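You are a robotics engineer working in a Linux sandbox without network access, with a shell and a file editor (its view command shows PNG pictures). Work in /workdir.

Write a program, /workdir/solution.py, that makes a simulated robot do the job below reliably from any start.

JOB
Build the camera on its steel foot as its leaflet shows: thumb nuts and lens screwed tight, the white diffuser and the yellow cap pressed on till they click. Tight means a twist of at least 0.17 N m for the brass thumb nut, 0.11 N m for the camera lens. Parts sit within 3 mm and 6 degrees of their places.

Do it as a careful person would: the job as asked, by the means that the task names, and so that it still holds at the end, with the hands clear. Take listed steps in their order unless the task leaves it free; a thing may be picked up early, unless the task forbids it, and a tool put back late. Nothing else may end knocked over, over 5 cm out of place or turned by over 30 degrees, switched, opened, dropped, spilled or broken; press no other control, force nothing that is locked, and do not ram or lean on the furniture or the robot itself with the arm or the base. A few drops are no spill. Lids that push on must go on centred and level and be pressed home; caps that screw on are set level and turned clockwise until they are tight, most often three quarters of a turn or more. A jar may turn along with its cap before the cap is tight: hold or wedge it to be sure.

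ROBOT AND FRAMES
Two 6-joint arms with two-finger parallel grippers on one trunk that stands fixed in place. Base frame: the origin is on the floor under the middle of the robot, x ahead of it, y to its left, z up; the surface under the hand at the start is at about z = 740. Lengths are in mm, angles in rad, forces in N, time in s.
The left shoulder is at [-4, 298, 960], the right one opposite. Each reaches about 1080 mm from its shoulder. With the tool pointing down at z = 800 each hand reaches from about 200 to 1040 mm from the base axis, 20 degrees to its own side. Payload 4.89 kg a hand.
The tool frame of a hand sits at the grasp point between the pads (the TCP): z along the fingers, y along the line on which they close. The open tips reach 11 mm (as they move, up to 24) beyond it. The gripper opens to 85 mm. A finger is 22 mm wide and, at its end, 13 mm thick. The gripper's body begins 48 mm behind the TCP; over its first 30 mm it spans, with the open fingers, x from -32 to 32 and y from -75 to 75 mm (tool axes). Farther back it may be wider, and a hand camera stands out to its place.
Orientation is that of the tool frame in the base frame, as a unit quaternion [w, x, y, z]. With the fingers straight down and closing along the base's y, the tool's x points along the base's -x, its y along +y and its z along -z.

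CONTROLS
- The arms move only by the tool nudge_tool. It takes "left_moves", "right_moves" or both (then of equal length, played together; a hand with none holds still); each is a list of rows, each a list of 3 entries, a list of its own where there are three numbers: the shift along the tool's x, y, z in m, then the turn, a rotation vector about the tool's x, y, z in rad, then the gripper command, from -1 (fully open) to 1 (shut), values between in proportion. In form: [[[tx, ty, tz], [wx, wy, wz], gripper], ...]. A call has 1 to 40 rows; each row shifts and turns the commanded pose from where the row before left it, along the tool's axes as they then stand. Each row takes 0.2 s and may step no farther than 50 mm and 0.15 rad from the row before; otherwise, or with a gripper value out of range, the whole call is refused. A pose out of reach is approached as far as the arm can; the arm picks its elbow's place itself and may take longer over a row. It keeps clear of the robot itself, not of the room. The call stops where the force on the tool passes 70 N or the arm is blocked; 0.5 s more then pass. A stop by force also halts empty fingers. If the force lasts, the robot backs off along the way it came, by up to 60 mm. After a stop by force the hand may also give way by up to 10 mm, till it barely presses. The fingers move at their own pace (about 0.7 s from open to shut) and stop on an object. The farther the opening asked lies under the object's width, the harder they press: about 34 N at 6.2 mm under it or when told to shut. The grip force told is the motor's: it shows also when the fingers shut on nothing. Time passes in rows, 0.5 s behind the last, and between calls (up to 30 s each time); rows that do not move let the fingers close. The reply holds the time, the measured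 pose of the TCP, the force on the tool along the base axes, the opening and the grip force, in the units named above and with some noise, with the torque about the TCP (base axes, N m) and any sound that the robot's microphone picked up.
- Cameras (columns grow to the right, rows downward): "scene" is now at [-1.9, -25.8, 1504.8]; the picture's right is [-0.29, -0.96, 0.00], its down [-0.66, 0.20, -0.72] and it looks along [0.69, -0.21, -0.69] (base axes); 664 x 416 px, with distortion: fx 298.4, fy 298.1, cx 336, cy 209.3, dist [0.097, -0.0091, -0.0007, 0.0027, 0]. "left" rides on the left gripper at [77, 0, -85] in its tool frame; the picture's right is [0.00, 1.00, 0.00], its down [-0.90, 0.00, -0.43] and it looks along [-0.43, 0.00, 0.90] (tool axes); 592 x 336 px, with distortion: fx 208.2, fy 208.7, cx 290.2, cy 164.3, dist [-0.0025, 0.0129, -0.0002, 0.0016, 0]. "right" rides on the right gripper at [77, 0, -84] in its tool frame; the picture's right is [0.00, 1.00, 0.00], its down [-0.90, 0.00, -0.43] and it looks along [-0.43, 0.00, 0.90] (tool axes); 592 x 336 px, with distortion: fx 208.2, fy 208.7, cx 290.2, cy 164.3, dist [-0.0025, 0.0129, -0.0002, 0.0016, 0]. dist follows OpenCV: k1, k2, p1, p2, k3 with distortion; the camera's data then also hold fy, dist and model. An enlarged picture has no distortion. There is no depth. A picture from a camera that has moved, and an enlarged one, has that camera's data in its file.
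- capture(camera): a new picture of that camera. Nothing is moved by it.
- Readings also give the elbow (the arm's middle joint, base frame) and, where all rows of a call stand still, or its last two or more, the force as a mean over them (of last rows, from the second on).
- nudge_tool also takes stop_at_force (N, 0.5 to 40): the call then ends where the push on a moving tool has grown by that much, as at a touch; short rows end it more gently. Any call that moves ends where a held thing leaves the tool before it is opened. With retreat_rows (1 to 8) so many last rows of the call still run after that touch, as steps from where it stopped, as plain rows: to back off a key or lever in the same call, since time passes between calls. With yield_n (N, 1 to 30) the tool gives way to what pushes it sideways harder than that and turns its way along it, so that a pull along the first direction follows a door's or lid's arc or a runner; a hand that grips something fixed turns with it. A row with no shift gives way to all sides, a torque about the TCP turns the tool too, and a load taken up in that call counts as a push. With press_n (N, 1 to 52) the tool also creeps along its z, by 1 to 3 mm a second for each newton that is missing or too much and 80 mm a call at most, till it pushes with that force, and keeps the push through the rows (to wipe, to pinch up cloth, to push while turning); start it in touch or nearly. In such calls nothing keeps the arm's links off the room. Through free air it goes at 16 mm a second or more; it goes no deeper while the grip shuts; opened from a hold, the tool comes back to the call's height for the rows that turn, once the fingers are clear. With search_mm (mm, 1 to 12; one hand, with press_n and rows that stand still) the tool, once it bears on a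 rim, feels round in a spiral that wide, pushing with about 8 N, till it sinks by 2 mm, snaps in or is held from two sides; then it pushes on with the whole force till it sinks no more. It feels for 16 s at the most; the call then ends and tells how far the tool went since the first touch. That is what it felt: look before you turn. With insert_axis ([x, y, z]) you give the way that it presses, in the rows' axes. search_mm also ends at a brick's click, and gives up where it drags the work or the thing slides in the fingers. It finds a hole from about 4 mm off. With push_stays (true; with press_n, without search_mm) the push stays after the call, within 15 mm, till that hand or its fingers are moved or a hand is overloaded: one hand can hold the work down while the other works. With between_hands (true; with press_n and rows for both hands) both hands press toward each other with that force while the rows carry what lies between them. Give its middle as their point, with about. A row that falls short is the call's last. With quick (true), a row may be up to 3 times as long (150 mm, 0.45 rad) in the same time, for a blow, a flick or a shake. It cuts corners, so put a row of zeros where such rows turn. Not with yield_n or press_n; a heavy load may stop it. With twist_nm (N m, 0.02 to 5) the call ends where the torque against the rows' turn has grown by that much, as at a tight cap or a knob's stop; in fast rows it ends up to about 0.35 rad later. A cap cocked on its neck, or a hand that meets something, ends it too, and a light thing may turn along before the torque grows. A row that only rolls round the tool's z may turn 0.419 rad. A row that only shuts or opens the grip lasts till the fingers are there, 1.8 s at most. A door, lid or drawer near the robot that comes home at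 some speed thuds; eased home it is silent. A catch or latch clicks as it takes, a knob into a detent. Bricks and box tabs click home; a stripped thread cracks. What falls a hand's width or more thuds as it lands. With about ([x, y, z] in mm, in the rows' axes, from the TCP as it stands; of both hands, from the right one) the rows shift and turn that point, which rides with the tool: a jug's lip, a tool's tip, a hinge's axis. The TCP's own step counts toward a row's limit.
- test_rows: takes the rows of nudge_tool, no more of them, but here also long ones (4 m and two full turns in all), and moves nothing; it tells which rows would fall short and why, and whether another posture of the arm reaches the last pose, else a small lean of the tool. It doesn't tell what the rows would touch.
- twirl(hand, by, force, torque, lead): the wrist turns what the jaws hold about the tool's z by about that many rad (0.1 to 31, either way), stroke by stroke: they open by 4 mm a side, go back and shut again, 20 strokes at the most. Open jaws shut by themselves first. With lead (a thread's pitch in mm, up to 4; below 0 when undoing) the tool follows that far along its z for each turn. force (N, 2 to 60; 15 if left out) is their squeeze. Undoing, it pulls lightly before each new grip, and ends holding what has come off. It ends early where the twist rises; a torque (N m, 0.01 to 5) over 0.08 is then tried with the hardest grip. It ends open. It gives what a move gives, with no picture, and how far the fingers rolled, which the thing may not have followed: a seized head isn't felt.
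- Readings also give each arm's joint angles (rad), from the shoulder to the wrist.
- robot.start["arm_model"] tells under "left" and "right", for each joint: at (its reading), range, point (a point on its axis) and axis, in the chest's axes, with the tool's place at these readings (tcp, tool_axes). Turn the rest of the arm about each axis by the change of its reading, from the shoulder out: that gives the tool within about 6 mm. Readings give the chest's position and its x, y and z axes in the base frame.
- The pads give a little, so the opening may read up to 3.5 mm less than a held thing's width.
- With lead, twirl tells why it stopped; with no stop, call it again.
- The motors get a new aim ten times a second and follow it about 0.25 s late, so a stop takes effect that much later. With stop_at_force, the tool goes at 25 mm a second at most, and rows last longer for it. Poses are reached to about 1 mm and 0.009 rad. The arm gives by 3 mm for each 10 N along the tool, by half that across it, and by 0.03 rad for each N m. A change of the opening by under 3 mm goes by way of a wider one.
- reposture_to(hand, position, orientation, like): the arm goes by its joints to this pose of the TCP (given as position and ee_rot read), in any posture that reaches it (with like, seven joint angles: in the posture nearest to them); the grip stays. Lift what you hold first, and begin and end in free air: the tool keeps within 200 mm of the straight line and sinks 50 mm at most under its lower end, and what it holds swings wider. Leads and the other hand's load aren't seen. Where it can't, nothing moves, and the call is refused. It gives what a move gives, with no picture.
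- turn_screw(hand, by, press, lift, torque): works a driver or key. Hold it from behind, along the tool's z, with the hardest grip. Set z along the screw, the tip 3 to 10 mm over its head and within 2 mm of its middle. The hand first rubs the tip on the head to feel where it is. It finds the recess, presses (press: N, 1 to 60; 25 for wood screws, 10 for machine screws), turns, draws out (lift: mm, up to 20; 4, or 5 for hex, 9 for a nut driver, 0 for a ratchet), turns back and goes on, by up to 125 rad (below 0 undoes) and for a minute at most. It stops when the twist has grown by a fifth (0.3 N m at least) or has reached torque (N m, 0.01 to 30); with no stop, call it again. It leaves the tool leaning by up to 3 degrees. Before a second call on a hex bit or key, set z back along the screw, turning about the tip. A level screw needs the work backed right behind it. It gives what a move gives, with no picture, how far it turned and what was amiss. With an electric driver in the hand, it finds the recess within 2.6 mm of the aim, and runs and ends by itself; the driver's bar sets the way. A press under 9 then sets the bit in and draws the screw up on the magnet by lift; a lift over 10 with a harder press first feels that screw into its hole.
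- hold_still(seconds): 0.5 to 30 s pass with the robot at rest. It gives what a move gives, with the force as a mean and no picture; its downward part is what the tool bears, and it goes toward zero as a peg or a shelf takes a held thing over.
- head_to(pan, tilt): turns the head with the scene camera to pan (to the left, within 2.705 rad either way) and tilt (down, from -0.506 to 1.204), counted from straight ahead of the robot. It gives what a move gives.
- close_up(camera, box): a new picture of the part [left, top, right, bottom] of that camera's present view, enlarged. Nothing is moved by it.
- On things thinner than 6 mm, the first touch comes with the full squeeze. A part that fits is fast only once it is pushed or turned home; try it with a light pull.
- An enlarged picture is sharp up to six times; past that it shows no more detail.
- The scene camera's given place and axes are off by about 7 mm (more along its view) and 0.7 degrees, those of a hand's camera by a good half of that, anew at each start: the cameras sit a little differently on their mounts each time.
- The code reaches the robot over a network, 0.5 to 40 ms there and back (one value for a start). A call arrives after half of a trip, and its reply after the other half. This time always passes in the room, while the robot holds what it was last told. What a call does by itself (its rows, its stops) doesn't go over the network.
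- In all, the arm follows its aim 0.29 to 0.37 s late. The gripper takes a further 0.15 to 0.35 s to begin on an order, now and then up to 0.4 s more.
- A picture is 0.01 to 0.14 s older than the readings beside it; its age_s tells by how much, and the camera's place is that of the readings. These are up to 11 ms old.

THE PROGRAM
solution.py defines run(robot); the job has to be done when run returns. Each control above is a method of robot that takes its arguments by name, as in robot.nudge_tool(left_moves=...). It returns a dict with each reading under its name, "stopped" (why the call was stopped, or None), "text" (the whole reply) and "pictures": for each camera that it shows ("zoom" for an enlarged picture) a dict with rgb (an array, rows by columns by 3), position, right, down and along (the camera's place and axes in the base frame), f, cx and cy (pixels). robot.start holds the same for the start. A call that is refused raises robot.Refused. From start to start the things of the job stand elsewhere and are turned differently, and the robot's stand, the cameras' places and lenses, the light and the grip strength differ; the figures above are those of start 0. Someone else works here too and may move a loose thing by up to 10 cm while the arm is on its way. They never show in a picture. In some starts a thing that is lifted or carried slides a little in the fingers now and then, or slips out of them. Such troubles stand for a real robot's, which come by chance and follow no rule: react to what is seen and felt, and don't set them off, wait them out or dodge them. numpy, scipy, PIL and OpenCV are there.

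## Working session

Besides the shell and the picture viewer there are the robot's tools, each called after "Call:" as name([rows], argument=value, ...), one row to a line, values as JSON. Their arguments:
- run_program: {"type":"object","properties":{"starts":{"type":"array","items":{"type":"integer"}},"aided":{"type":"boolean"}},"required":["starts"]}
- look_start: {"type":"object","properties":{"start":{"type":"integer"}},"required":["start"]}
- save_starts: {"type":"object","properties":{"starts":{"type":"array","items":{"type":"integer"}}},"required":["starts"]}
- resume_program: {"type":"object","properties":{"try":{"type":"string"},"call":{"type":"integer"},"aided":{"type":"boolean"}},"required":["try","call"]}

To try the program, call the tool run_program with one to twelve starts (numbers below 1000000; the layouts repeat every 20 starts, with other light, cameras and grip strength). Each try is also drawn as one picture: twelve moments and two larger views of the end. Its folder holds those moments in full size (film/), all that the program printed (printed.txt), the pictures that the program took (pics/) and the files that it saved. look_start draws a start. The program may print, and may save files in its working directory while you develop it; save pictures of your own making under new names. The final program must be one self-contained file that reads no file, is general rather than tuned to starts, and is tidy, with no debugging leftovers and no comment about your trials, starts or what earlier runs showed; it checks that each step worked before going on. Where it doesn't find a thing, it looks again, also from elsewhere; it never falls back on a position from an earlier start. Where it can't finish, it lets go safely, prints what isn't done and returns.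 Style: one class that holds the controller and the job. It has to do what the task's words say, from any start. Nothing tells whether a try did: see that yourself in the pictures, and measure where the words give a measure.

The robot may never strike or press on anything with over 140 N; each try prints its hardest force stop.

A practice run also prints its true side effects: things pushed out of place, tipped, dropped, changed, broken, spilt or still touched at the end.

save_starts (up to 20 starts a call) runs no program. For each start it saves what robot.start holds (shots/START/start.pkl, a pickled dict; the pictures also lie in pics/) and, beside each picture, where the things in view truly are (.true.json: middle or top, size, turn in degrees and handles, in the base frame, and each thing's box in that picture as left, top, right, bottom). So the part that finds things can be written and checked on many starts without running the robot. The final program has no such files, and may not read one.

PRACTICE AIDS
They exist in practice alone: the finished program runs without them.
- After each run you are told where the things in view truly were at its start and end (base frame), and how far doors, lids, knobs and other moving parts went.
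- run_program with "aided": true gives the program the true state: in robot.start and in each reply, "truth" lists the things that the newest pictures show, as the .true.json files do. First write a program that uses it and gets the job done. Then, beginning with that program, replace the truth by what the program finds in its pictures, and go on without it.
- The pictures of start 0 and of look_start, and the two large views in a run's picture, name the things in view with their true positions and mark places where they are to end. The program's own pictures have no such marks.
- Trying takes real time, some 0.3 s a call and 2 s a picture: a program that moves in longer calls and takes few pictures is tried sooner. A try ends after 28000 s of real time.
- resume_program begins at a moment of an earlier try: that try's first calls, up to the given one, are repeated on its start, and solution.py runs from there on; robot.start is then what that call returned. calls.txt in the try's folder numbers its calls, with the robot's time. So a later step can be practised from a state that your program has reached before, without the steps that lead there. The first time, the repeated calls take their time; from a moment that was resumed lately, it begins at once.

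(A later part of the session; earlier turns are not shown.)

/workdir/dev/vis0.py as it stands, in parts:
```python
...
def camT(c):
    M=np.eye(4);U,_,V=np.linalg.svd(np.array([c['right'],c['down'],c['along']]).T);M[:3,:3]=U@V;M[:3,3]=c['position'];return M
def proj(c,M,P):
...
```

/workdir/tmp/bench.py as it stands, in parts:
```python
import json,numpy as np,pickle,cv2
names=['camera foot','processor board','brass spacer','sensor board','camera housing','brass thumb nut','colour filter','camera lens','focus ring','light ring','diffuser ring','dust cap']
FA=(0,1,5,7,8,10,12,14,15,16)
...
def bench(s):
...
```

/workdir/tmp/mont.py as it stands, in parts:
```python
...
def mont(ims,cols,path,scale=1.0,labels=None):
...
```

View /workdir/tmp/m.png

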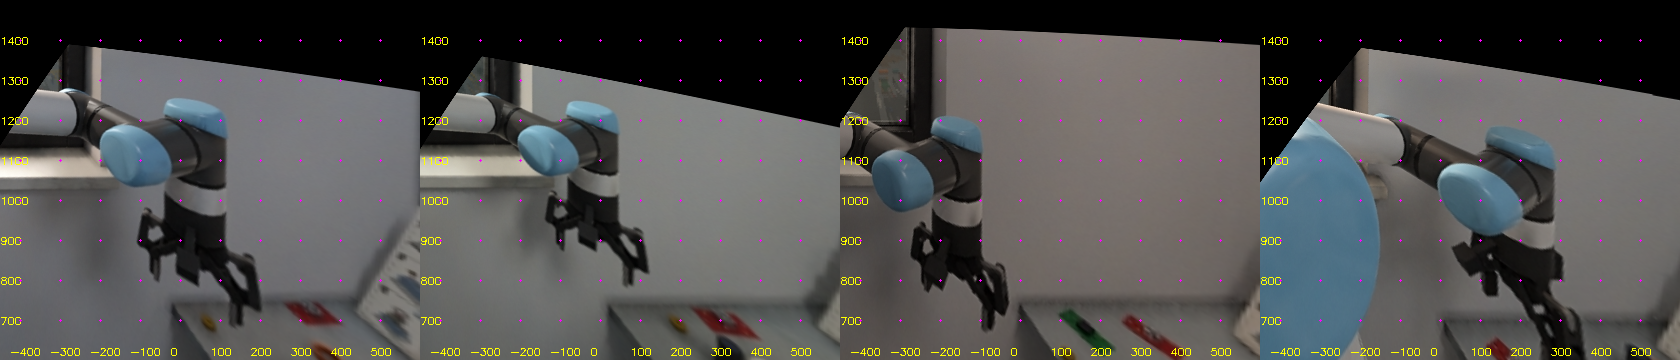

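```bash
cd /workdir; mkdir -p src; cat > src/a_model.py <<'E'
"""Builds the inspection camera on its steel foot, step by step as its leaflet shows.

Lengths are in mm and angles in rad. A pose is a 4 x 4 matrix in the base frame. A stance
is (x, y, z, heading, lean): the tool points down, with its camera behind the heading, and
then leans about the line on which its fingers close.
"""
from types import SimpleNamespace as Record

import cv2
import numpy as np
from scipy.ndimage import gaussian_filter1d, maximum_filter
from scipy.spatial.transform import Rotation

TABLE = 740.0
STUD = 37.0
FULL_OPENING = 85.0
CAMERA_PLACE = np.array([76.8, 0.0, -84.8])
CAMERA_AXES = Rotation.from_euler('yz', [-0.4449, np.pi / 2]).inv().as_matrix().T @ np.eye(3)
CAMERA_AXES = np.array([[0.0, -0.9027, -0.4303], [1.0, 0.0, 0.0], [0.0, -0.4303, 0.9027]])

# The kit's bay, measured from the front end of the yellow tape: u to the back, v to the left.
BAY_U, BAY_V = (-15.0, 420.0), (-75.0, 495.0)
WALL_V, LEAFLET_U, LEAFLET_SLOPE = 497.0, 415.0, 0.42


def tube(r, z0, z1, bore=0.0, x=0.0, tinted=True):
    return Record(r=r, half=None, bore=bore, z0=z0, z1=z1, x=x, y=0.0, tinted=tinted)


def box(length, width, z0, z1, x=0.0, y=0.0, tinted=True):
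    half = np.array([length, width]) / 2
    return Record(r=float(np.hypot(*half)), half=half, bore=0.0, z0=z0, z1=z1, x=x, y=y,
                  tinted=tinted)


def kind(name, tint, solids, width, tip, count=1, marks=(), grips=()):
    """A part: its solids, its marked circles (r, z, x), and how the fingers take it.

    They close on `width`, with their tips `tip` over its underside. `grips` lists the
    tool's headings against the part's long axis; a round part has none.
    """
    return Record(name=name, tint=tint, solids=solids, width=width, tip=tip, count=count,
                  marks=marks, grips=grips, height=max(s.z1 for s in solids),
                  radius=max(s.r for s in solids))


def stud_holes(z):
    return [(3.0, z, -STUD), (3.0, z, STUD)]


ENDWAYS, SQUARE = (0.0, np.pi), (0.0, np.pi / 2, np.pi, -np.pi / 2)
FOOT = kind('steel foot', None, [box(130, 90, 0, 14)]
            + [s for x in (-STUD, STUD) for s in (tube(4.4, 14, 15.4, x=x), tube(2.5, 14, 65, x=x))],
            74 + 5, 30, grips=(np.pi / 2, -np.pi / 2))
PROCESSOR = kind('processor board', 'red', [box(88, 44, 0, 1.6), box(24, 24, 1.6, 14.6, tinted=False)],
                 24, 4.5, marks=stud_holes(1.6), grips=SQUARE)
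SPACER = kind('spacer', 'brass', [tube(6, 0, 18, bore=3.3)], 12, 5, count=2)
SENSOR = kind('sensor board', 'green', [box(88, 44, 0, 1.6), box(24, 24, 1.6, 12.8, tinted=False)],
              24, 4, marks=stud_holes(1.6), grips=SQUARE)
HOUSING = kind('housing', 'blue', [box(102, 56, 0, 44), tube(14, 44, 48.8, bore=10.6, tinted=False)],
               56, 20, marks=stud_holes(44), grips=ENDWAYS)
NUT = kind('thumb nut', 'brass', [tube(12.25, 3.5, 14, bore=3.2), tube(7, 0, 3.5)], 24.5, 6.5, count=2)
FILTER = kind('colour filter', 'teal', [tube(10, 0, 15.2)], 20, 8.5, marks=[(8.1, 15.2, 0)])
LENS = kind('lens', 'dark', [tube(19, 0, 24), tube(15, 24, 65)], 30, 42, marks=[(11.1, 65.2, 0)])
FOCUS = kind('focus ring', 'orange', [tube(21, 0, 12, bore=15.5)], 42, 2.5)
LIGHT = kind('light ring', 'dark', [tube(29, 0, 15, bore=15.6), tube(19.5, 15, 20, bore=15.6)], 58, 3)
DIFFUSER = kind('diffuser', 'white', [tube(29, 0, 9, bore=20)], 58, 2)
CAP = kind('dust cap', 'yellow', [tube(18.5, 0, 13)], 37, 6)
KINDS = (FOOT, PROCESSOR, SPACER, SENSOR, HOUSING, NUT, FILTER, LENS, FOCUS, LIGHT, DIFFUSER, CAP)
HUES = {'red': (0, 8), 'orange': (19, 7), 'brass': (41, 9), 'yellow': (46, 9),
        'green': (136, 14), 'teal': (182, 11), 'blue': (214, 11)}


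# ---------------------------------------------------------------- geometry

def pose_at(position=(0, 0, 0), turn=(0, 0, 0)):
    pose = np.eye(4)
    pose[:3, :3] = Rotation.from_rotvec(turn).as_matrix()
    pose[:3, 3] = position
    return pose


def apply(pose, points):
    return points @ pose[:3, :3].T + pose[:3, 3]


def unapply(pose, points):
    return (points - pose[:3, 3]) @ pose[:3, :3]


def between(a, b):
    """Pose b as seen from pose a."""
    return np.linalg.solve(a, b)


def turn_of(pose):
    return Rotation.from_matrix(pose[:3, :3]).as_rotvec()


def yaw_of(pose):
    return float(np.arctan2(pose[1, 0], pose[0, 0]))


def tilt_of(pose):
    return float(np.arccos(np.clip(pose[2, 2], -1, 1)))


def wrap(angle):
    return (angle + np.pi) % (2 * np.pi) - np.pi


def stance_axes(stances):
    heading, lean = stances[..., 3], stances[..., 4]
    ahead = np.stack([np.cos(heading), np.sin(heading), 0 * heading], -1)
    side = np.stack([-np.sin(heading), np.cos(heading), 0 * heading], -1)
    along = ahead * np.sin(lean)[..., None] - np.cos(lean)[..., None] * [0, 0, 1]
    return np.stack([np.cross(side, along), side, along], -1)


def stance_pose(stance):
    pose = pose_at(stance[:3])
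    pose[:3, :3] = stance_axes(np.asarray(stance, float))
    return pose


def stance_of(pose):
    heading = np.arctan2(-pose[0, 1], pose[1, 1])
    lean = np.arctan2(pose[:2, 2] @ [np.cos(heading), np.sin(heading)], -pose[2, 2])
    return np.r_[pose[:3, 3], heading, lean]


def tip_depth(opening):
    """How far the fingertips reach beyond the TCP: they advance as the fingers close."""
    return np.sqrt(57.0 ** 2 - ((opening - 12) / 2) ** 2) - 32.9


def gripper_solids(opening):
    """What hides things from the hand's own camera, in the tool frame."""
    tip, solids = tip_depth(opening), [box(64, 80, -100, -46)]
    for side in (-1, 1):
        solids += [box(24, 15.5, tip - 39, tip + 0.8, y=side * (opening / 2 + 7)),
                   box(32, 38, tip - 62, tip - 37, y=side * (opening / 2 + 13)),
                   box(34, 26, -90, -30, y=side * 62)]
    return solids


def gripper_balls(opening):
    """Balls (x, y, z, r) in the tool frame that fill the hand and its camera."""
    tip = tip_depth(opening)
    balls = [(0, 0, -z, 40) for z in (88, 120, 155, 190)]
    balls += [(82, 0, -97, 23), (55, 0, -115, 16), (-38, 0, -100, 22)]
    for side in (-1, 1):
        balls += [(x, side * (opening / 2 + 6.5), tip - z, 7.5) for x in (-5, 5) for z in (7, 17, 27)]
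        balls += [(0, side * (opening / 2 + 15), tip - 47, 17)]
        balls += [(0, side * 60, -z, 16) for z in (46, 65, 83)]
    return np.array(balls, float)


def gap_to(solid, points):
    """Signed distance of points from a solid (its bore counts as filled)."""
    x, y, z = points[..., 0] - solid.x, points[..., 1] - solid.y, points[..., 2]
    if solid.half is None:
        gaps = [np.hypot(x, y) - solid.r]
    else:
        gaps = [abs(x) - solid.half[0], abs(y) - solid.half[1]]
    gaps = np.array(gaps + [np.maximum(solid.z0 - z, z - solid.z1)])
    return np.linalg.norm(np.maximum(gaps, 0), axis=0) + np.minimum(gaps.max(0), 0)


def rim(solid, z, radius=None):
    """Points round a solid at the height z."""
    if solid.half is None or radius:
        angle = np.linspace(0, 2 * np.pi, 32, endpoint=False)
        flat = (radius or solid.r) * np.c_[np.cos(angle), np.sin(angle)]
    else:
        flat = solid.half * [(1, 1), (-1, 1), (-1, -1), (1, -1)]
    return np.c_[flat + [solid.x, solid.y], np.full(len(flat), z)]


def hull_points(solids):
    return np.vstack([rim(s, z) for s in solids for z in (s.z0, s.z1)])


def edges_of(part, eye):
    """Points, directions and weights of a part's edges, for an eye in the part's frame."""
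    found = []

    def circle(r, z, x, weight):
        angle = np.linspace(0, 2 * np.pi, int(np.clip(3.5 * r, 18, 64)), endpoint=False)
        cos, sin = np.cos(angle), np.sin(angle)
        found.append(np.c_[x + r * cos, r * sin, z + 0 * cos, -sin, cos, 0 * cos, weight + 0 * cos])

    def line(a, b, weight):
        length = np.linalg.norm(b - a)
        if length > 4:
            share = np.linspace(1.5 / length, 1 - 1.5 / length, int(np.clip(length / 2, 4, 28)))
            found.append(np.c_[a + np.outer(share, b - a),
                               np.tile(np.r_[(b - a) / length, weight], (len(share), 1))])

    for s in part.solids:
        low = 0.5 if s.z0 == 0 else 0.3
        if s.half is None:
            circle(s.r - 0.1, s.z1 - 0.1, s.x, 1)
            circle(s.r - 0.1, s.z0 + 0.3, s.x, low)
            if s.bore:
                circle(s.bore, s.z1 - 0.1, s.x, 1)
            towards = np.arctan2(eye[1], eye[0] - s.x)
            spread = np.arccos(min(1.0, s.r / np.hypot(eye[1], eye[0] - s.x)))
            for angle in (towards - spread, towards + spread):
                x, y = s.x + s.r * np.cos(angle), s.r * np.sin(angle)
                line(np.array([x, y, s.z0]), np.array([x, y, s.z1]), 1)
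        else:
            weight = 1 if s.tinted else 0.3
            top, bottom = rim(s, s.z1 - 0.1), rim(s, s.z0 + 0.2)
            for i in range(4):
                line(top[i - 1], top[i], weight)
                line(bottom[i - 1], bottom[i], low * weight)
                line(bottom[i], top[i], 0.7 * weight)
    for r, z, x in part.marks:
        circle(r, z, x, 1)
    found = np.vstack(found)
    return found[:, :3], found[:, 3:6], found[:, 6]


def hidden(points, eye, bodies):
    """Which points the bodies (solids, pose, margin) hide from the eye."""
    rays = eye - points
    lengths = np.linalg.norm(rays, axis=1, keepdims=True)
    steps = np.r_[np.arange(0, 8, 0.8), np.arange(8, min(170, lengths.min() - 15), 1.6)]
    marched = points[:, None] + (rays / lengths)[:, None] * steps[:, None]
    result = np.zeros(len(points), bool)
    for solids, pose, margin in bodies:
        x, y, z = np.moveaxis(unapply(pose, marched), -1, 0)
        for s in solids:
            inside = (z > s.z0 - margin) & (z < s.z1 + margin)
            if s.half is None:
                square = (x - s.x) ** 2 + y ** 2
                inside &= square < (s.r + margin) ** 2
                if s.bore:
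                    inside &= square > (s.bore - margin) ** 2
            else:
                inside &= (abs(x - s.x) < s.half[0] + margin) & (abs(y - s.y) < s.half[1] + margin)
            result |= inside.any(1)
    return result


# ---------------------------------------------------------------- pictures

def make_view(picture):
    """A picture without distortion and colour cast, with its camera's pose."""
    rgb, f, cx, cy = picture['rgb'], picture['f'], picture['cx'], picture['cy']
    if picture.get('dist') is not None:
        ideal = np.array([[f, 0, cx], [0, f, cy], [0, 0, 1]])
        real = np.array([[f, 0, cx], [0, picture['fy'], cy], [0, 0, 1]])
        rgb = cv2.undistort(rgb, real, np.array(picture['dist'], float), None, ideal)
    rgb = rgb.astype(np.float32)
    some = rgb[::4, ::4].reshape(-1, 3)
    grey = some[(np.ptp(some, axis=1) < 0.25 * some.max(1)) & (some.max(1) > 45)]
    if len(grey) > 300:
        rgb /= np.median(grey / grey.mean(1, keepdims=True), axis=0)
    pose = pose_at(picture['position'])
    pose[:3, :3] = Rotation.from_matrix(
        np.array([picture['right'], picture['down'], picture['along']]).T).as_matrix()
    red, green, blue = np.moveaxis(np.sqrt(rgb + 4), -1, 0)
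    tones = np.dstack([(red + green + blue) / 3, red - green, (red + green) / 2 - blue])
    return Record(rgb=rgb, tones=tones, pose=pose, told=pose, f=f, centre=np.array([cx, cy]),
                  size=np.array(rgb.shape[1::-1]), hand=[], tints={})


def project(view, points):
    local = unapply(view.pose, points)
    return view.f * local[..., :2] / np.maximum(local[..., 2:], 1.0) + view.centre


def on_level(view, pixel, z):
    """Where the ray through a pixel meets the level z."""
    ray = view.pose[:3, :3] @ np.r_[(np.asarray(pixel) - view.centre) / view.f, 1]
    return view.pose[:3, 3] + ray * (z - view.pose[2, 3]) / min(ray[2], -0.02)


def sample(image, pixels):
    return cv2.remap(image, pixels.astype(np.float32), None, cv2.INTER_LINEAR)


def in_picture(view, pixels, border=3):
    return ((pixels > border) & (pixels < view.size - 1 - border)).all(-1)


def ramp(values, low, high):
    return np.clip((values - low) / (high - low), 0, 1)


def tint_map(view, tint):
    """How well each pixel (0 to 1) agrees with a colour."""
    if tint not in view.tints:
        rgb = cv2.GaussianBlur(view.rgb, (0, 0), 0.7)
        red, green, blue = np.moveaxis(rgb / (rgb.max(2, keepdims=True) + 12), -1, 0)
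        a, b = red - (green + blue) / 2, 0.866 * (green - blue)
        strength = np.hypot(a, b)
        if tint in HUES:
            hue, width = HUES[tint]
            off = abs(np.degrees(wrap(np.arctan2(b, a) - np.radians(hue))))
            match = ramp(off, 1.7 * width, width) * ramp(strength, 0.17, 0.34)
        else:
            ratio = rgb.mean(2) / table_brightness(view, rgb.mean(2), strength < 0.2)
            match = ramp(ratio, 0.76, 0.58) if tint == 'dark' else ramp(ratio, 1.06, 1.22)
            match = match * ramp(strength, 0.36, 0.24)
        view.tints[tint] = match.astype(np.float32)
    return view.tints[tint]


def table_brightness(view, brightness, grey):
    """The brightness of the bare table round each pixel."""
    typical = np.percentile(brightness[grey], 60) if grey.any() else brightness.mean()
    plain = np.where(grey & (brightness > 0.45 * typical), brightness, typical)
    shrink = min(1.0, max(view.pose[2, 3] - TABLE, 100) / view.f / 4)
    small = cv2.resize(plain, None, fx=shrink, fy=shrink, interpolation=cv2.INTER_AREA)
    small = cv2.medianBlur(np.clip(small, 1, 255).astype(np.uint8), 27)
    return cv2.resize(cv2.blur(small.astype(np.float32), (5, 5)), brightness.shape[::-1])


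def paint(canvas, pixels, value):
    outline = cv2.convexHull(np.round(np.clip(pixels, -2000, 3000) * 8).astype(np.int32))
    cv2.fillConvexPoly(canvas, outline, value, shift=3)
    return canvas


def stencil(view, part, pose, corner, scale, shape):
    """A part's image in a window: 1 where it has its colour, 2 where another, else 0."""
    canvas = np.zeros(shape, np.uint8)

    def pixels(points):
        return (project(view, apply(pose, points)) - corner) * scale

    for s in sorted(part.solids, key=lambda s: not s.tinted):
        paint(canvas, pixels(hull_points([s])), 1 if s.tinted else 2)
    bore = part.solids[0].bore
    if bore > 10:
        ends = [paint(np.zeros(shape, np.uint8), pixels(rim(part.solids[0], z, bore)), 1)
                for z in (0, part.height)]
        canvas[(ends[0] & ends[1]) > 0] = 0
    return canvas


def slide_stencil(view, tint, known, part, pose, reach):
    """The best agreement of a part's image with a colour map near a pose, and its shift."""
    pixels = project(view, apply(pose, hull_points(part.solids)))
    per_mm = view.f / max(unapply(view.pose, pose[:3, 3])[2], 50)
    scale = min(1.0, 26 / (part.radius * per_mm))
    band = max(2, round(min(0.35 * part.radius + 1, 6) * per_mm * scale))
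    slack = int(reach * per_mm * scale) + 1
    corner = pixels.min(0) - (band + 1) / scale
    width, height = np.minimum(np.ptp(pixels, axis=0) * scale, 200).astype(int) + 2 * band + 3
    drawn = stencil(view, part, pose, corner, scale, (height, width))
    disc = cv2.getStructuringElement(cv2.MORPH_ELLIPSE, (2 * band + 1,) * 2)
    inner, outer = drawn == 1, (cv2.dilate(drawn, disc) > 0) & (drawn == 0)
    warp = np.c_[np.eye(2) * scale, slack - corner * scale]
    size = (width + 2 * slack, height + 2 * slack)
    tint, known = cv2.warpAffine(tint * known, warp, size), cv2.warpAffine(known, warp, size)

    def mean_under(mask, least):
        mask = mask.astype(np.float32)
        return cv2.matchTemplate(tint, mask, cv2.TM_CCORR) / np.maximum(
            cv2.matchTemplate(known, mask, cv2.TM_CCORR), least * mask.sum() + 1)

    _, best, _, place = cv2.minMaxLoc(mean_under(inner, 0.85) - mean_under(outer, 0.5))
    return best, (np.array(place) - slack) / scale


def edge_terms(view, part, pose, reach, seen):
    """How far the picture's edges lie from a part's, with the slopes for part and camera."""
    points, directions, weights = edges_of(part, unapply(pose, view.pose[:3, 3]))
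    world = apply(pose, points)
    pixels = project(view, world)
    keep = seen & in_picture(view, pixels)
    if not keep.any():
        return None
    points, world, pixels, weights = points[keep], world[keep], pixels[keep], weights[keep]
    along = project(view, world + 0.1 * directions[keep] @ pose[:3, :3].T) - pixels
    along /= np.linalg.norm(along, axis=1, keepdims=True) + 1e-9
    across = along[:, ::-1] * [-1, 1]
    local = unapply(view.pose, world)
    per_pixel = local[:, 2] / view.f
    span = max(1.5, reach / per_pixel.mean())
    offsets = np.arange(-np.ceil(span) - 2, np.ceil(span) + 2.1, 0.5)
    lines = pixels[:, None] + offsets[:, None] * across[:, None]
    profiles = sum(sample(view.tones, lines + k * along[:, None]) for k in (-2, -1, 0, 1, 2)) / 5
    steep = np.linalg.norm(gaussian_filter1d(profiles, 1.5, axis=1, order=1), axis=2)
    peaks = (steep[:, 1:-1] >= steep[:, :-2]) & (steep[:, 1:-1] >= steep[:, 2:])
    worth = peaks * np.sqrt(steep[:, 1:-1]) * np.exp(-0.7 * (offsets[1:-1] / span) ** 2)
    best, row = worth.argmax(1) + 1, np.arange(len(points))
    before, peak, after = (steep[row, best + k] for k in (-1, 0, 1))
    found = offsets[best] + 0.25 * np.clip(
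        (before - after) / np.minimum(before - 2 * peak + after, -1e-6), -1, 1)
    pull = np.c_[across, -(across * local[:, :2]).sum(1) / local[:, 2]]
    own = pull @ view.pose[:3, :3].T @ pose[:3, :3]
    return Record(off=found * per_pixel, weight=weights, grain=per_pixel.mean(),
                  clear=ramp(peak, 0.025, 0.1) * (worth.max(1) > 0),
                  part=np.c_[own, np.cross(points, own)], camera=-np.c_[pull, np.cross(local, pull)])


def edges_seen(view, part, pose, others=()):
    eye = view.pose[:3, 3]
    points = apply(pose, edges_of(part, unapply(pose, eye))[0])
    return ~hidden(points, eye, [(part.solids, pose, -0.4)] + view.hand + list(others))


def trust(terms, reach):
    """Weights that let stray edges count for little."""
    scale = max(0.3 * reach, 0.4 * terms.grain)
    return terms.weight * terms.clear / (1 + (terms.off / scale) ** 2) / (0.25 + terms.grain ** 2)


def support(terms):
    """The share of a part's visible edges that the picture bears out."""
    near = abs(terms.off) < 0.3 + 0.6 * terms.grain
    return float((terms.weight * terms.clear * near).sum() / max(terms.weight.sum(), 15))


def fit_edges(views, part, pose, spread, reach=2.5, others=()):
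    """Refines a pose on the pictures' edges; `spread` is its leeway along and about its axes."""
    stiffness = 1 / np.maximum(spread, 1e-5) ** 2
    moved, seen, all_terms = np.zeros(6), None, []
    for index, near in enumerate(np.geomspace(reach, min(reach, 0.6), 8)):
        if index in (0, 4):
            seen = [edges_seen(view, part, pose, others) for view in views]
        all_terms = [edge_terms(view, part, pose, near, s) for view, s in zip(views, seen)]
        all_terms = [terms for terms in all_terms if terms]
        matrix, vector = np.diag(stiffness), -stiffness * moved
        for terms in all_terms:
            weighted = terms.part.T * trust(terms, near)
            matrix, vector = matrix + weighted @ terms.part, vector + weighted @ terms.off
        step = np.linalg.solve(matrix, vector)
        moved += step
        pose = pose @ pose_at(step[:3], step[3:])
    return pose, float(np.mean([support(terms) for terms in all_terms] or [0]))


def lying_spread(part, shift=20.0):
    """The leeway of a part that stands on the table."""
    return np.array([shift, shift, 0, 0, 0, shift / 40 if part.grips else 0])
E
sed -i '/^CAMERA_AXES = Rotation/d' src/a_model.py
cat > tmp/t_fit.py <<'E'
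import sys,pickle,time;sys.path[:0]=['src','tmp']
from a_model import *
np.set_printoptions(precision=2,suppress=True,linewidth=170)
L=pickle.load(open('tmp/geo.pkl','rb'));x=pickle.load(open('tmp/calx.pkl','rb'))
K=dict(zip(['camera foot','processor board','brass spacer','sensor board','camera housing','brass thumb nut','colour filter','camera lens','focus ring','light ring','diffuser ring','dust cap'],KINDS))
rng=np.random.default_rng(0)
for n,k in K.items():
    V=[];o=[]
    for l in L:
        if l['tag']==n:
            v=make_view(l['pic']);v.pose=v.pose@pose_at(x[:3],x[3:]/1000);v.pose[:3,3]-=[.95,.8,.35];V.append(v);t=l['t']
    p0=pose_at(t['centre'][:2]+[740],[0,0,np.radians(t['yaw'])]);t0=time.time()
    pa,sa=fit_edges(V,k,p0,lying_spread(k)+[0,0,1,0,0,0]);pb=pa.copy();pb[2,3]=740
    for v in V:
        p,s=fit_edges([v],k,pb@pose_at(np.r_[rng.normal(size=2),0]),lying_spread(k));d=between(pa,p);o.append(f"{d[0,3]:.2f},{d[1,3]:.2f}|{s:.2f}")
    print(n[:12],(pa-p0)[:3,3],f'{sa:.2f}',' '.join(o),f'{time.time()-t0:.1f}s')
E
python3 tmp/t_fit.py
```

```text
camera foot [ 0.2   0.25 -0.56] 0.77 -0.22,0.13|0.70 0.66,-0.54|0.71 -0.24,0.25|0.84 -0.13,-0.09|0.87 0.20,-0.19|0.77 0.34,0.05|0.69 -0.70,0.15|0.70 0.09,-0.01|0.87 -0.50,0.06|0.78 1.7s
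processor bo [0.17 0.21 0.68] 0.70 -0.02,-1.30|0.82 -0.07,-1.21|0.81 0.13,-0.44|0.63 0.5s
brass spacer [-0.05 -0.45 -0.17] 0.92 -0.03,-0.06|0.98 0.01,-0.12|0.93 0.11,0.10|0.93 -0.21,-0.26|0.94 0.2s
sensor board [0.88 1.1  0.17] 0.86 -0.05,0.16|0.96 -0.03,0.05|0.78 -0.27,-0.33|0.96 0.4s
camera housi [ 0.01  0.44 -0.53] 0.92 -0.02,0.02|0.98 -0.13,-0.05|1.00 0.09,0.25|0.94 -0.10,1.37|0.90 0.6s
brass thumb  [-0.42 -0.41  0.16] 0.93 -0.16,-0.21|0.99 0.01,0.00|0.96 0.07,0.33|1.00 -0.21,-0.06|0.96 0.3s
colour filte [-0.42  0.58 -0.35] 0.92 -0.16,-0.01|0.99 0.33,0.19|0.95 -0.31,0.29|0.86 0.73,-0.41|0.95 0.3s
camera lens [ 0.07  0.72 -0.3 ] 0.88 0.14,-0.02|0.82 -0.29,0.23|0.87 -0.23,0.22|0.88 0.4s
focus ring [-0.4  -0.14  0.06] 0.95 -0.03,-0.10|0.96 -0.06,0.07|0.95 0.23,-0.22|0.97 0.3s
light ring [ 0.05  0.2  -0.31] 0.86 0.19,-0.05|0.87 0.21,-0.22|0.83 0.29,0.38|0.85 -0.27,-0.35|0.81 0.6s
diffuser rin [ 0.19 -0.11  0.11] 0.99 0.09,0.11|0.99 -0.01,-0.12|0.97 -0.06,-0.07|0.99 0.05,-0.04|0.99 0.4s
dust cap [ 0.44  0.06 -0.26] 0.96 -0.12,0.09|0.99 0.17,0.47|0.95 -0.01,0.34|0.93 0.2s
```

```bash
cd /workdir; python3 - <<'E'
import re
s=open('src/a_model.py').read()
old=s[s.index("    tint, known = cv2.warpAffine(tint * known"):s.index("    return best, (np.array(place)")]
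new='''    tint, known = cv2.warpAffine(tint, warp, size), cv2.warpAffine(known, warp, size)

    def total(image, mask):
        return cv2.matchTemplate(image, mask.astype(np.float32), cv2.TM_CCORR)

    within = total(tint * (0.45 + 0.55 * known), inner) / (inner.sum() + 1)
    around = total(tint * known, outer) / np.maximum(total(known, outer), 0.5 * outer.sum() + 1)
    _, best, _, place = cv2.minMaxLoc(within - around)
'''
s=s.replace(old,new)
s+='''

def level_grid(frame, us, vs, z):
    u, v = np.meshgrid(us, vs, indexing='ij')
    return apply(frame, np.dstack([u, v, np.full(u.shape, z)]))


def from_above(view, image, grid):
    """An image redrawn on a level grid of points."""
    ahead = unapply(view.pose, grid)[..., 2] > 20
    return sample(image, np.where(ahead[..., None], np.clip(project(view, grid), -9, 3000), -9))


def find_tape(views):
    """The bay's frame: at the front end of the leftmost yellow tape, x along the tape."""
    grid = level_grid(np.eye(4), np.arange(200, 1250, 2.0), np.arange(-800, 800, 2.0), TABLE)
    disc = cv2.getStructuringElement(cv2.MORPH_ELLIPSE, (11, 11))
    points, lines = [], []
    for view in views:
        yellow = from_above(view, tint_map(view, 'yellow'), grid)
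        thin = (cv2.morphologyEx(yellow, cv2.MORPH_TOPHAT, disc) > 0.5).astype(np.uint8)
        thin = cv2.morphologyEx(thin, cv2.MORPH_OPEN, np.ones((2, 2), np.uint8))
        points.append(grid[thin > 0][:, :2])
        found = cv2.HoughLinesP(thin, 1, np.pi / 360, 50, minLineLength=60, maxLineGap=6)
        for c0, r0, c1, r1 in [] if found is None else found[:, 0]:
            a, b = sorted([grid[r0, c0, :2], grid[r1, c1, :2]], key=np.linalg.norm)
            lines.append((a, (b - a) / np.linalg.norm(b - a), np.linalg.norm(b - a)))
    if not lines:
        return None
    way = max(lines, key=lambda line: line[2])[1]
    left = np.array([-way[1], way[0]])
    start, way, _ = max((line for line in lines if line[1] @ way > 0.99),
                        key=lambda line: line[0] @ left + 0.1 * line[2])
    points = np.vstack(points)
    for width in (14, 10, 8):
        near = points[abs((points - start) @ [-way[1], way[0]]) < width]
        line = cv2.fitLine(near.astype(np.float32), cv2.DIST_HUBER, 3, 0.01, 0.001).ravel()
        start, way = line[2:].astype(float), line[:2] * np.sign(line[:2] @ way)
    along = np.sort((near - start) @ way)
    front = along[np.argmax(along[12:] - along[:-12] < 12)]
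    return pose_at([*(start + (front - 7) * way), TABLE], [0, 0, np.arctan2(way[1], way[0])])


def in_bay(bay, point, margin=0.0):
    u, v, _ = unapply(bay, point)
    return (BAY_U[0] - margin < u < BAY_U[1] + margin) and (BAY_V[0] - margin < v < BAY_V[1] + margin)


def hand_mask(view):
    """0 where the hand or its load fills the picture, else 1."""
    mask = np.ones(view.rgb.shape[:2], np.uint8)
    for solids, pose, _ in view.hand:
        for solid in solids:
            paint(mask, project(view, apply(pose, hull_points([solid]))), 0)
    return mask.astype(np.float32)


def search_part(view, part, bay):
    """Where a coloured part may stand on the table, as a list of (score, pose)."""
    known = hand_mask(view)
    tint = tint_map(view, part.tint) * known
    if part.tint in ('brass', 'yellow'):
        tape = apply(bay, hull_points([box(620, 15, 0, 0, x=305)]))
        tape = np.vstack([np.linspace(tape[i - 1], tape[i], 40) for i in range(4)])
        tape = tape[unapply(view.pose, tape)[:, 2] > 40]
        if len(tape):
            known = known * paint(np.ones(known.shape, np.uint8), project(view, tape), 0)
    per_mm = view.f / np.linalg.norm(on_level(view, view.size / 2, TABLE) - view.pose[:3, 3])
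    shrink = min(1.0, 8 / (part.radius * per_mm))
    blurred = cv2.GaussianBlur(cv2.resize(tint * (0.3 + 0.7 * known), None, fx=shrink, fy=shrink,
                                          interpolation=cv2.INTER_AREA),
                               (0, 0), 0.6 * part.radius * per_mm * shrink)
    peaks = np.argwhere((blurred == maximum_filter(blurred, 5)) & (blurred > 0.08))
    places = [on_level(view, (peak[::-1] + 0.5) / shrink, TABLE + part.height / 2)
              for peak in sorted(peaks, key=lambda peak: -blurred[tuple(peak)])]
    found = []
    for place in [place for place in places if in_bay(bay, place, 15)][:8]:
        yaws = np.arange(0, np.pi, np.pi / 18) if part.grips else [0.0]
        score, pose = max((match_stencil(view, tint, known, part, pose_at([*place[:2], TABLE], [0, 0, yaw]))
                           for yaw in yaws), key=lambda result: result[0])
        if score > 0.3:
            pose, _ = fit_edges([view], part, pose, lying_spread(part), 1.5 + part.radius / 15)
            fill, _ = slide_stencil(view, tint, known, part, pose, 0)
            _, edges = fit_edges([view], part, pose, np.zeros(6), 0.8)
            if in_bay(bay, pose[:3, 3]):
                found.append((fill * edges, pose))
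    return sorted(found, key=lambda result: -result[0])


def match_stencil(view, tint, known, part, pose):
    """Slides a part over its level to where it agrees best with a colour map."""
    for reach in (0.9 * part.radius, 3):
        score, shift = slide_stencil(view, tint, known, part, pose, reach)
        middle = pose[:3, 3] + [0, 0, part.height / 2]
        pose = pose.copy()
        pose[:2, 3] = on_level(view, project(view, middle) + shift, middle[2])[:2]
    return score, pose


def search_foot(view, bay, others):
    """Where the foot may lie, by the straight edges of its plate, as a list of (score, pose)."""
    step, plate = 1.5, FOOT.solids[0]
    us, vs = np.arange(BAY_U[0] - 20, BAY_U[1], step), np.arange(BAY_V[0], BAY_V[1], step)
    grid = level_grid(bay, us, vs, plate.z1)
    known = hand_mask(view).astype(np.uint8)
    for solids, pose, _ in others:
        paint(known, project(view, apply(pose, hull_points(solids))), 0)
    known = cv2.erode(from_above(view, known.astype(np.float32), grid), np.ones((7, 7))) > 0.99
    tone = from_above(view, cv2.GaussianBlur(view.tones[..., 0], (0, 0), 0.8), grid)
    slopes = np.dstack([cv2.Sobel(tone, cv2.CV_32F, 0, 1), cv2.Sobel(tone, cv2.CV_32F, 1, 0)]) / 8
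    middle, (long, short) = np.array(tone.shape[::-1]) / 2, np.round(plate.half / step).astype(int)
    size, found = int(2 * np.hypot(*middle)), []
    for yaw in np.arange(0, np.pi / 2, np.pi / 60):
        axes = np.array([[np.cos(yaw), np.sin(yaw)], [-np.sin(yaw), np.cos(yaw)]])
        warp = np.c_[axes[::-1, ::-1], size / 2 - axes[::-1, ::-1] @ middle]
        parts = abs(slopes @ axes.T.astype(np.float32))
        edges = [cv2.warpAffine(ramp(parts[..., i] - 2 * parts[..., 1 - i], 0.02, 0.12) * known,
                                warp, (size, size)) for i in (0, 1)]
        edges = [cv2.dilate(edges[0], np.ones((3, 1))), cv2.dilate(edges[1], np.ones((1, 3)))]
        for turn, (a, b) in enumerate([(long, short), (short, long)]):
            ends, sides = cv2.blur(edges[0], (2 * b, 1)), cv2.blur(edges[1], (1, 2 * a))
            ends, sides = np.sqrt(abs(ends)), np.sqrt(abs(sides))
            total = np.roll(ends, a, 0) + np.roll(ends, -a, 0) + np.roll(sides, b, 1) + np.roll(sides, -b, 1)
            _, best, _, place = cv2.minMaxLoc(total)
            column, row = cv2.invertAffineTransform(warp) @ [*place, 1]
            found.append((best, bay @ pose_at([us[0] + row * step, vs[0] + column * step, 0],
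                                              [0, 0, yaw + turn * np.pi / 2])))
    found = [fit_edges([view], FOOT, pose, lying_spread(FOOT), 3.5, others)[::-1]
             for _, pose in sorted(found, key=lambda result: -result[0])[:3]]
    return sorted((result for result in found if in_bay(bay, result[1][:3, 3], -40)),
                  key=lambda result: -result[0])
'''
open('src/a_model.py','w').write(s)
E
cat > tmp/t_bay.py <<'E'
import sys,pickle,time;sys.path[:0]=['src','tmp']
from a_model import *
from bench import *;from mont import mont
np.set_printoptions(precision=1,suppress=True,linewidth=170)
ims=[]
for s in range(20):
    d=pickle.load(open(f'shots/{s}/start.pkl','rb'));V=[make_view(d['pictures'][c]) for c in ('left','right')]
    t0=time.time();b=find_tape(V);a,R,o=bench(s)
    if b is None: print(s,None);continue
    print(s,R.T@b[:2,3]-o,round(np.degrees(yaw_of(b)-a),1),end=' | ')
    g=level_grid(b,np.arange(520,-80,-2.),np.arange(580,-200,-2.),0)
    im=from_above(V[0 if a==0 else 1],V[0 if a==0 else 1].rgb,g);im=(np.clip(im/np.percentile(im,99),0,1)**.8*255).astype('u1')
    cv2.rectangle(im,((580-505)//2,(520-430)//2),(580//2,520//2),(255,0,255));ims.append(im)
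mont(ims,5,'tmp/m.png',.9,list(range(20)))
E
python3 tmp/t_bay.py
```

```text
0 [-7.7  6.8] -0.4 | 1 [-9.   9.8] -0.0 | 2 [-0.   4.3] 0.1 | 3 [-4.   5.5] -0.1 | 4 [-4.   6.6] 0.2 | 5 [-7.6  9.9] -0.0 | 6 [-0.  10.8] 0.1 | 7 [-18.9  11.1] -0.0 | 8 [-10.5   7.4] 0.1 | 9 [-0.  -1.1] 0.2 | 10 [-6.2  0.3] 0.0 | 11 [-6.  10.4] 0.0 | 12 [-8.1  1.9] 0.2 | 13 [-2.   5.7] -0.5 | 14 [-6.2  3.4] 0.1 | 15 None
16 [-6.2  3.5] 0.5 | 17 [-12.   -2.3] 0.5 | 18 [-8.   5.9] 0.4 | 19 [-2.   4.3] -0.3 | 
```

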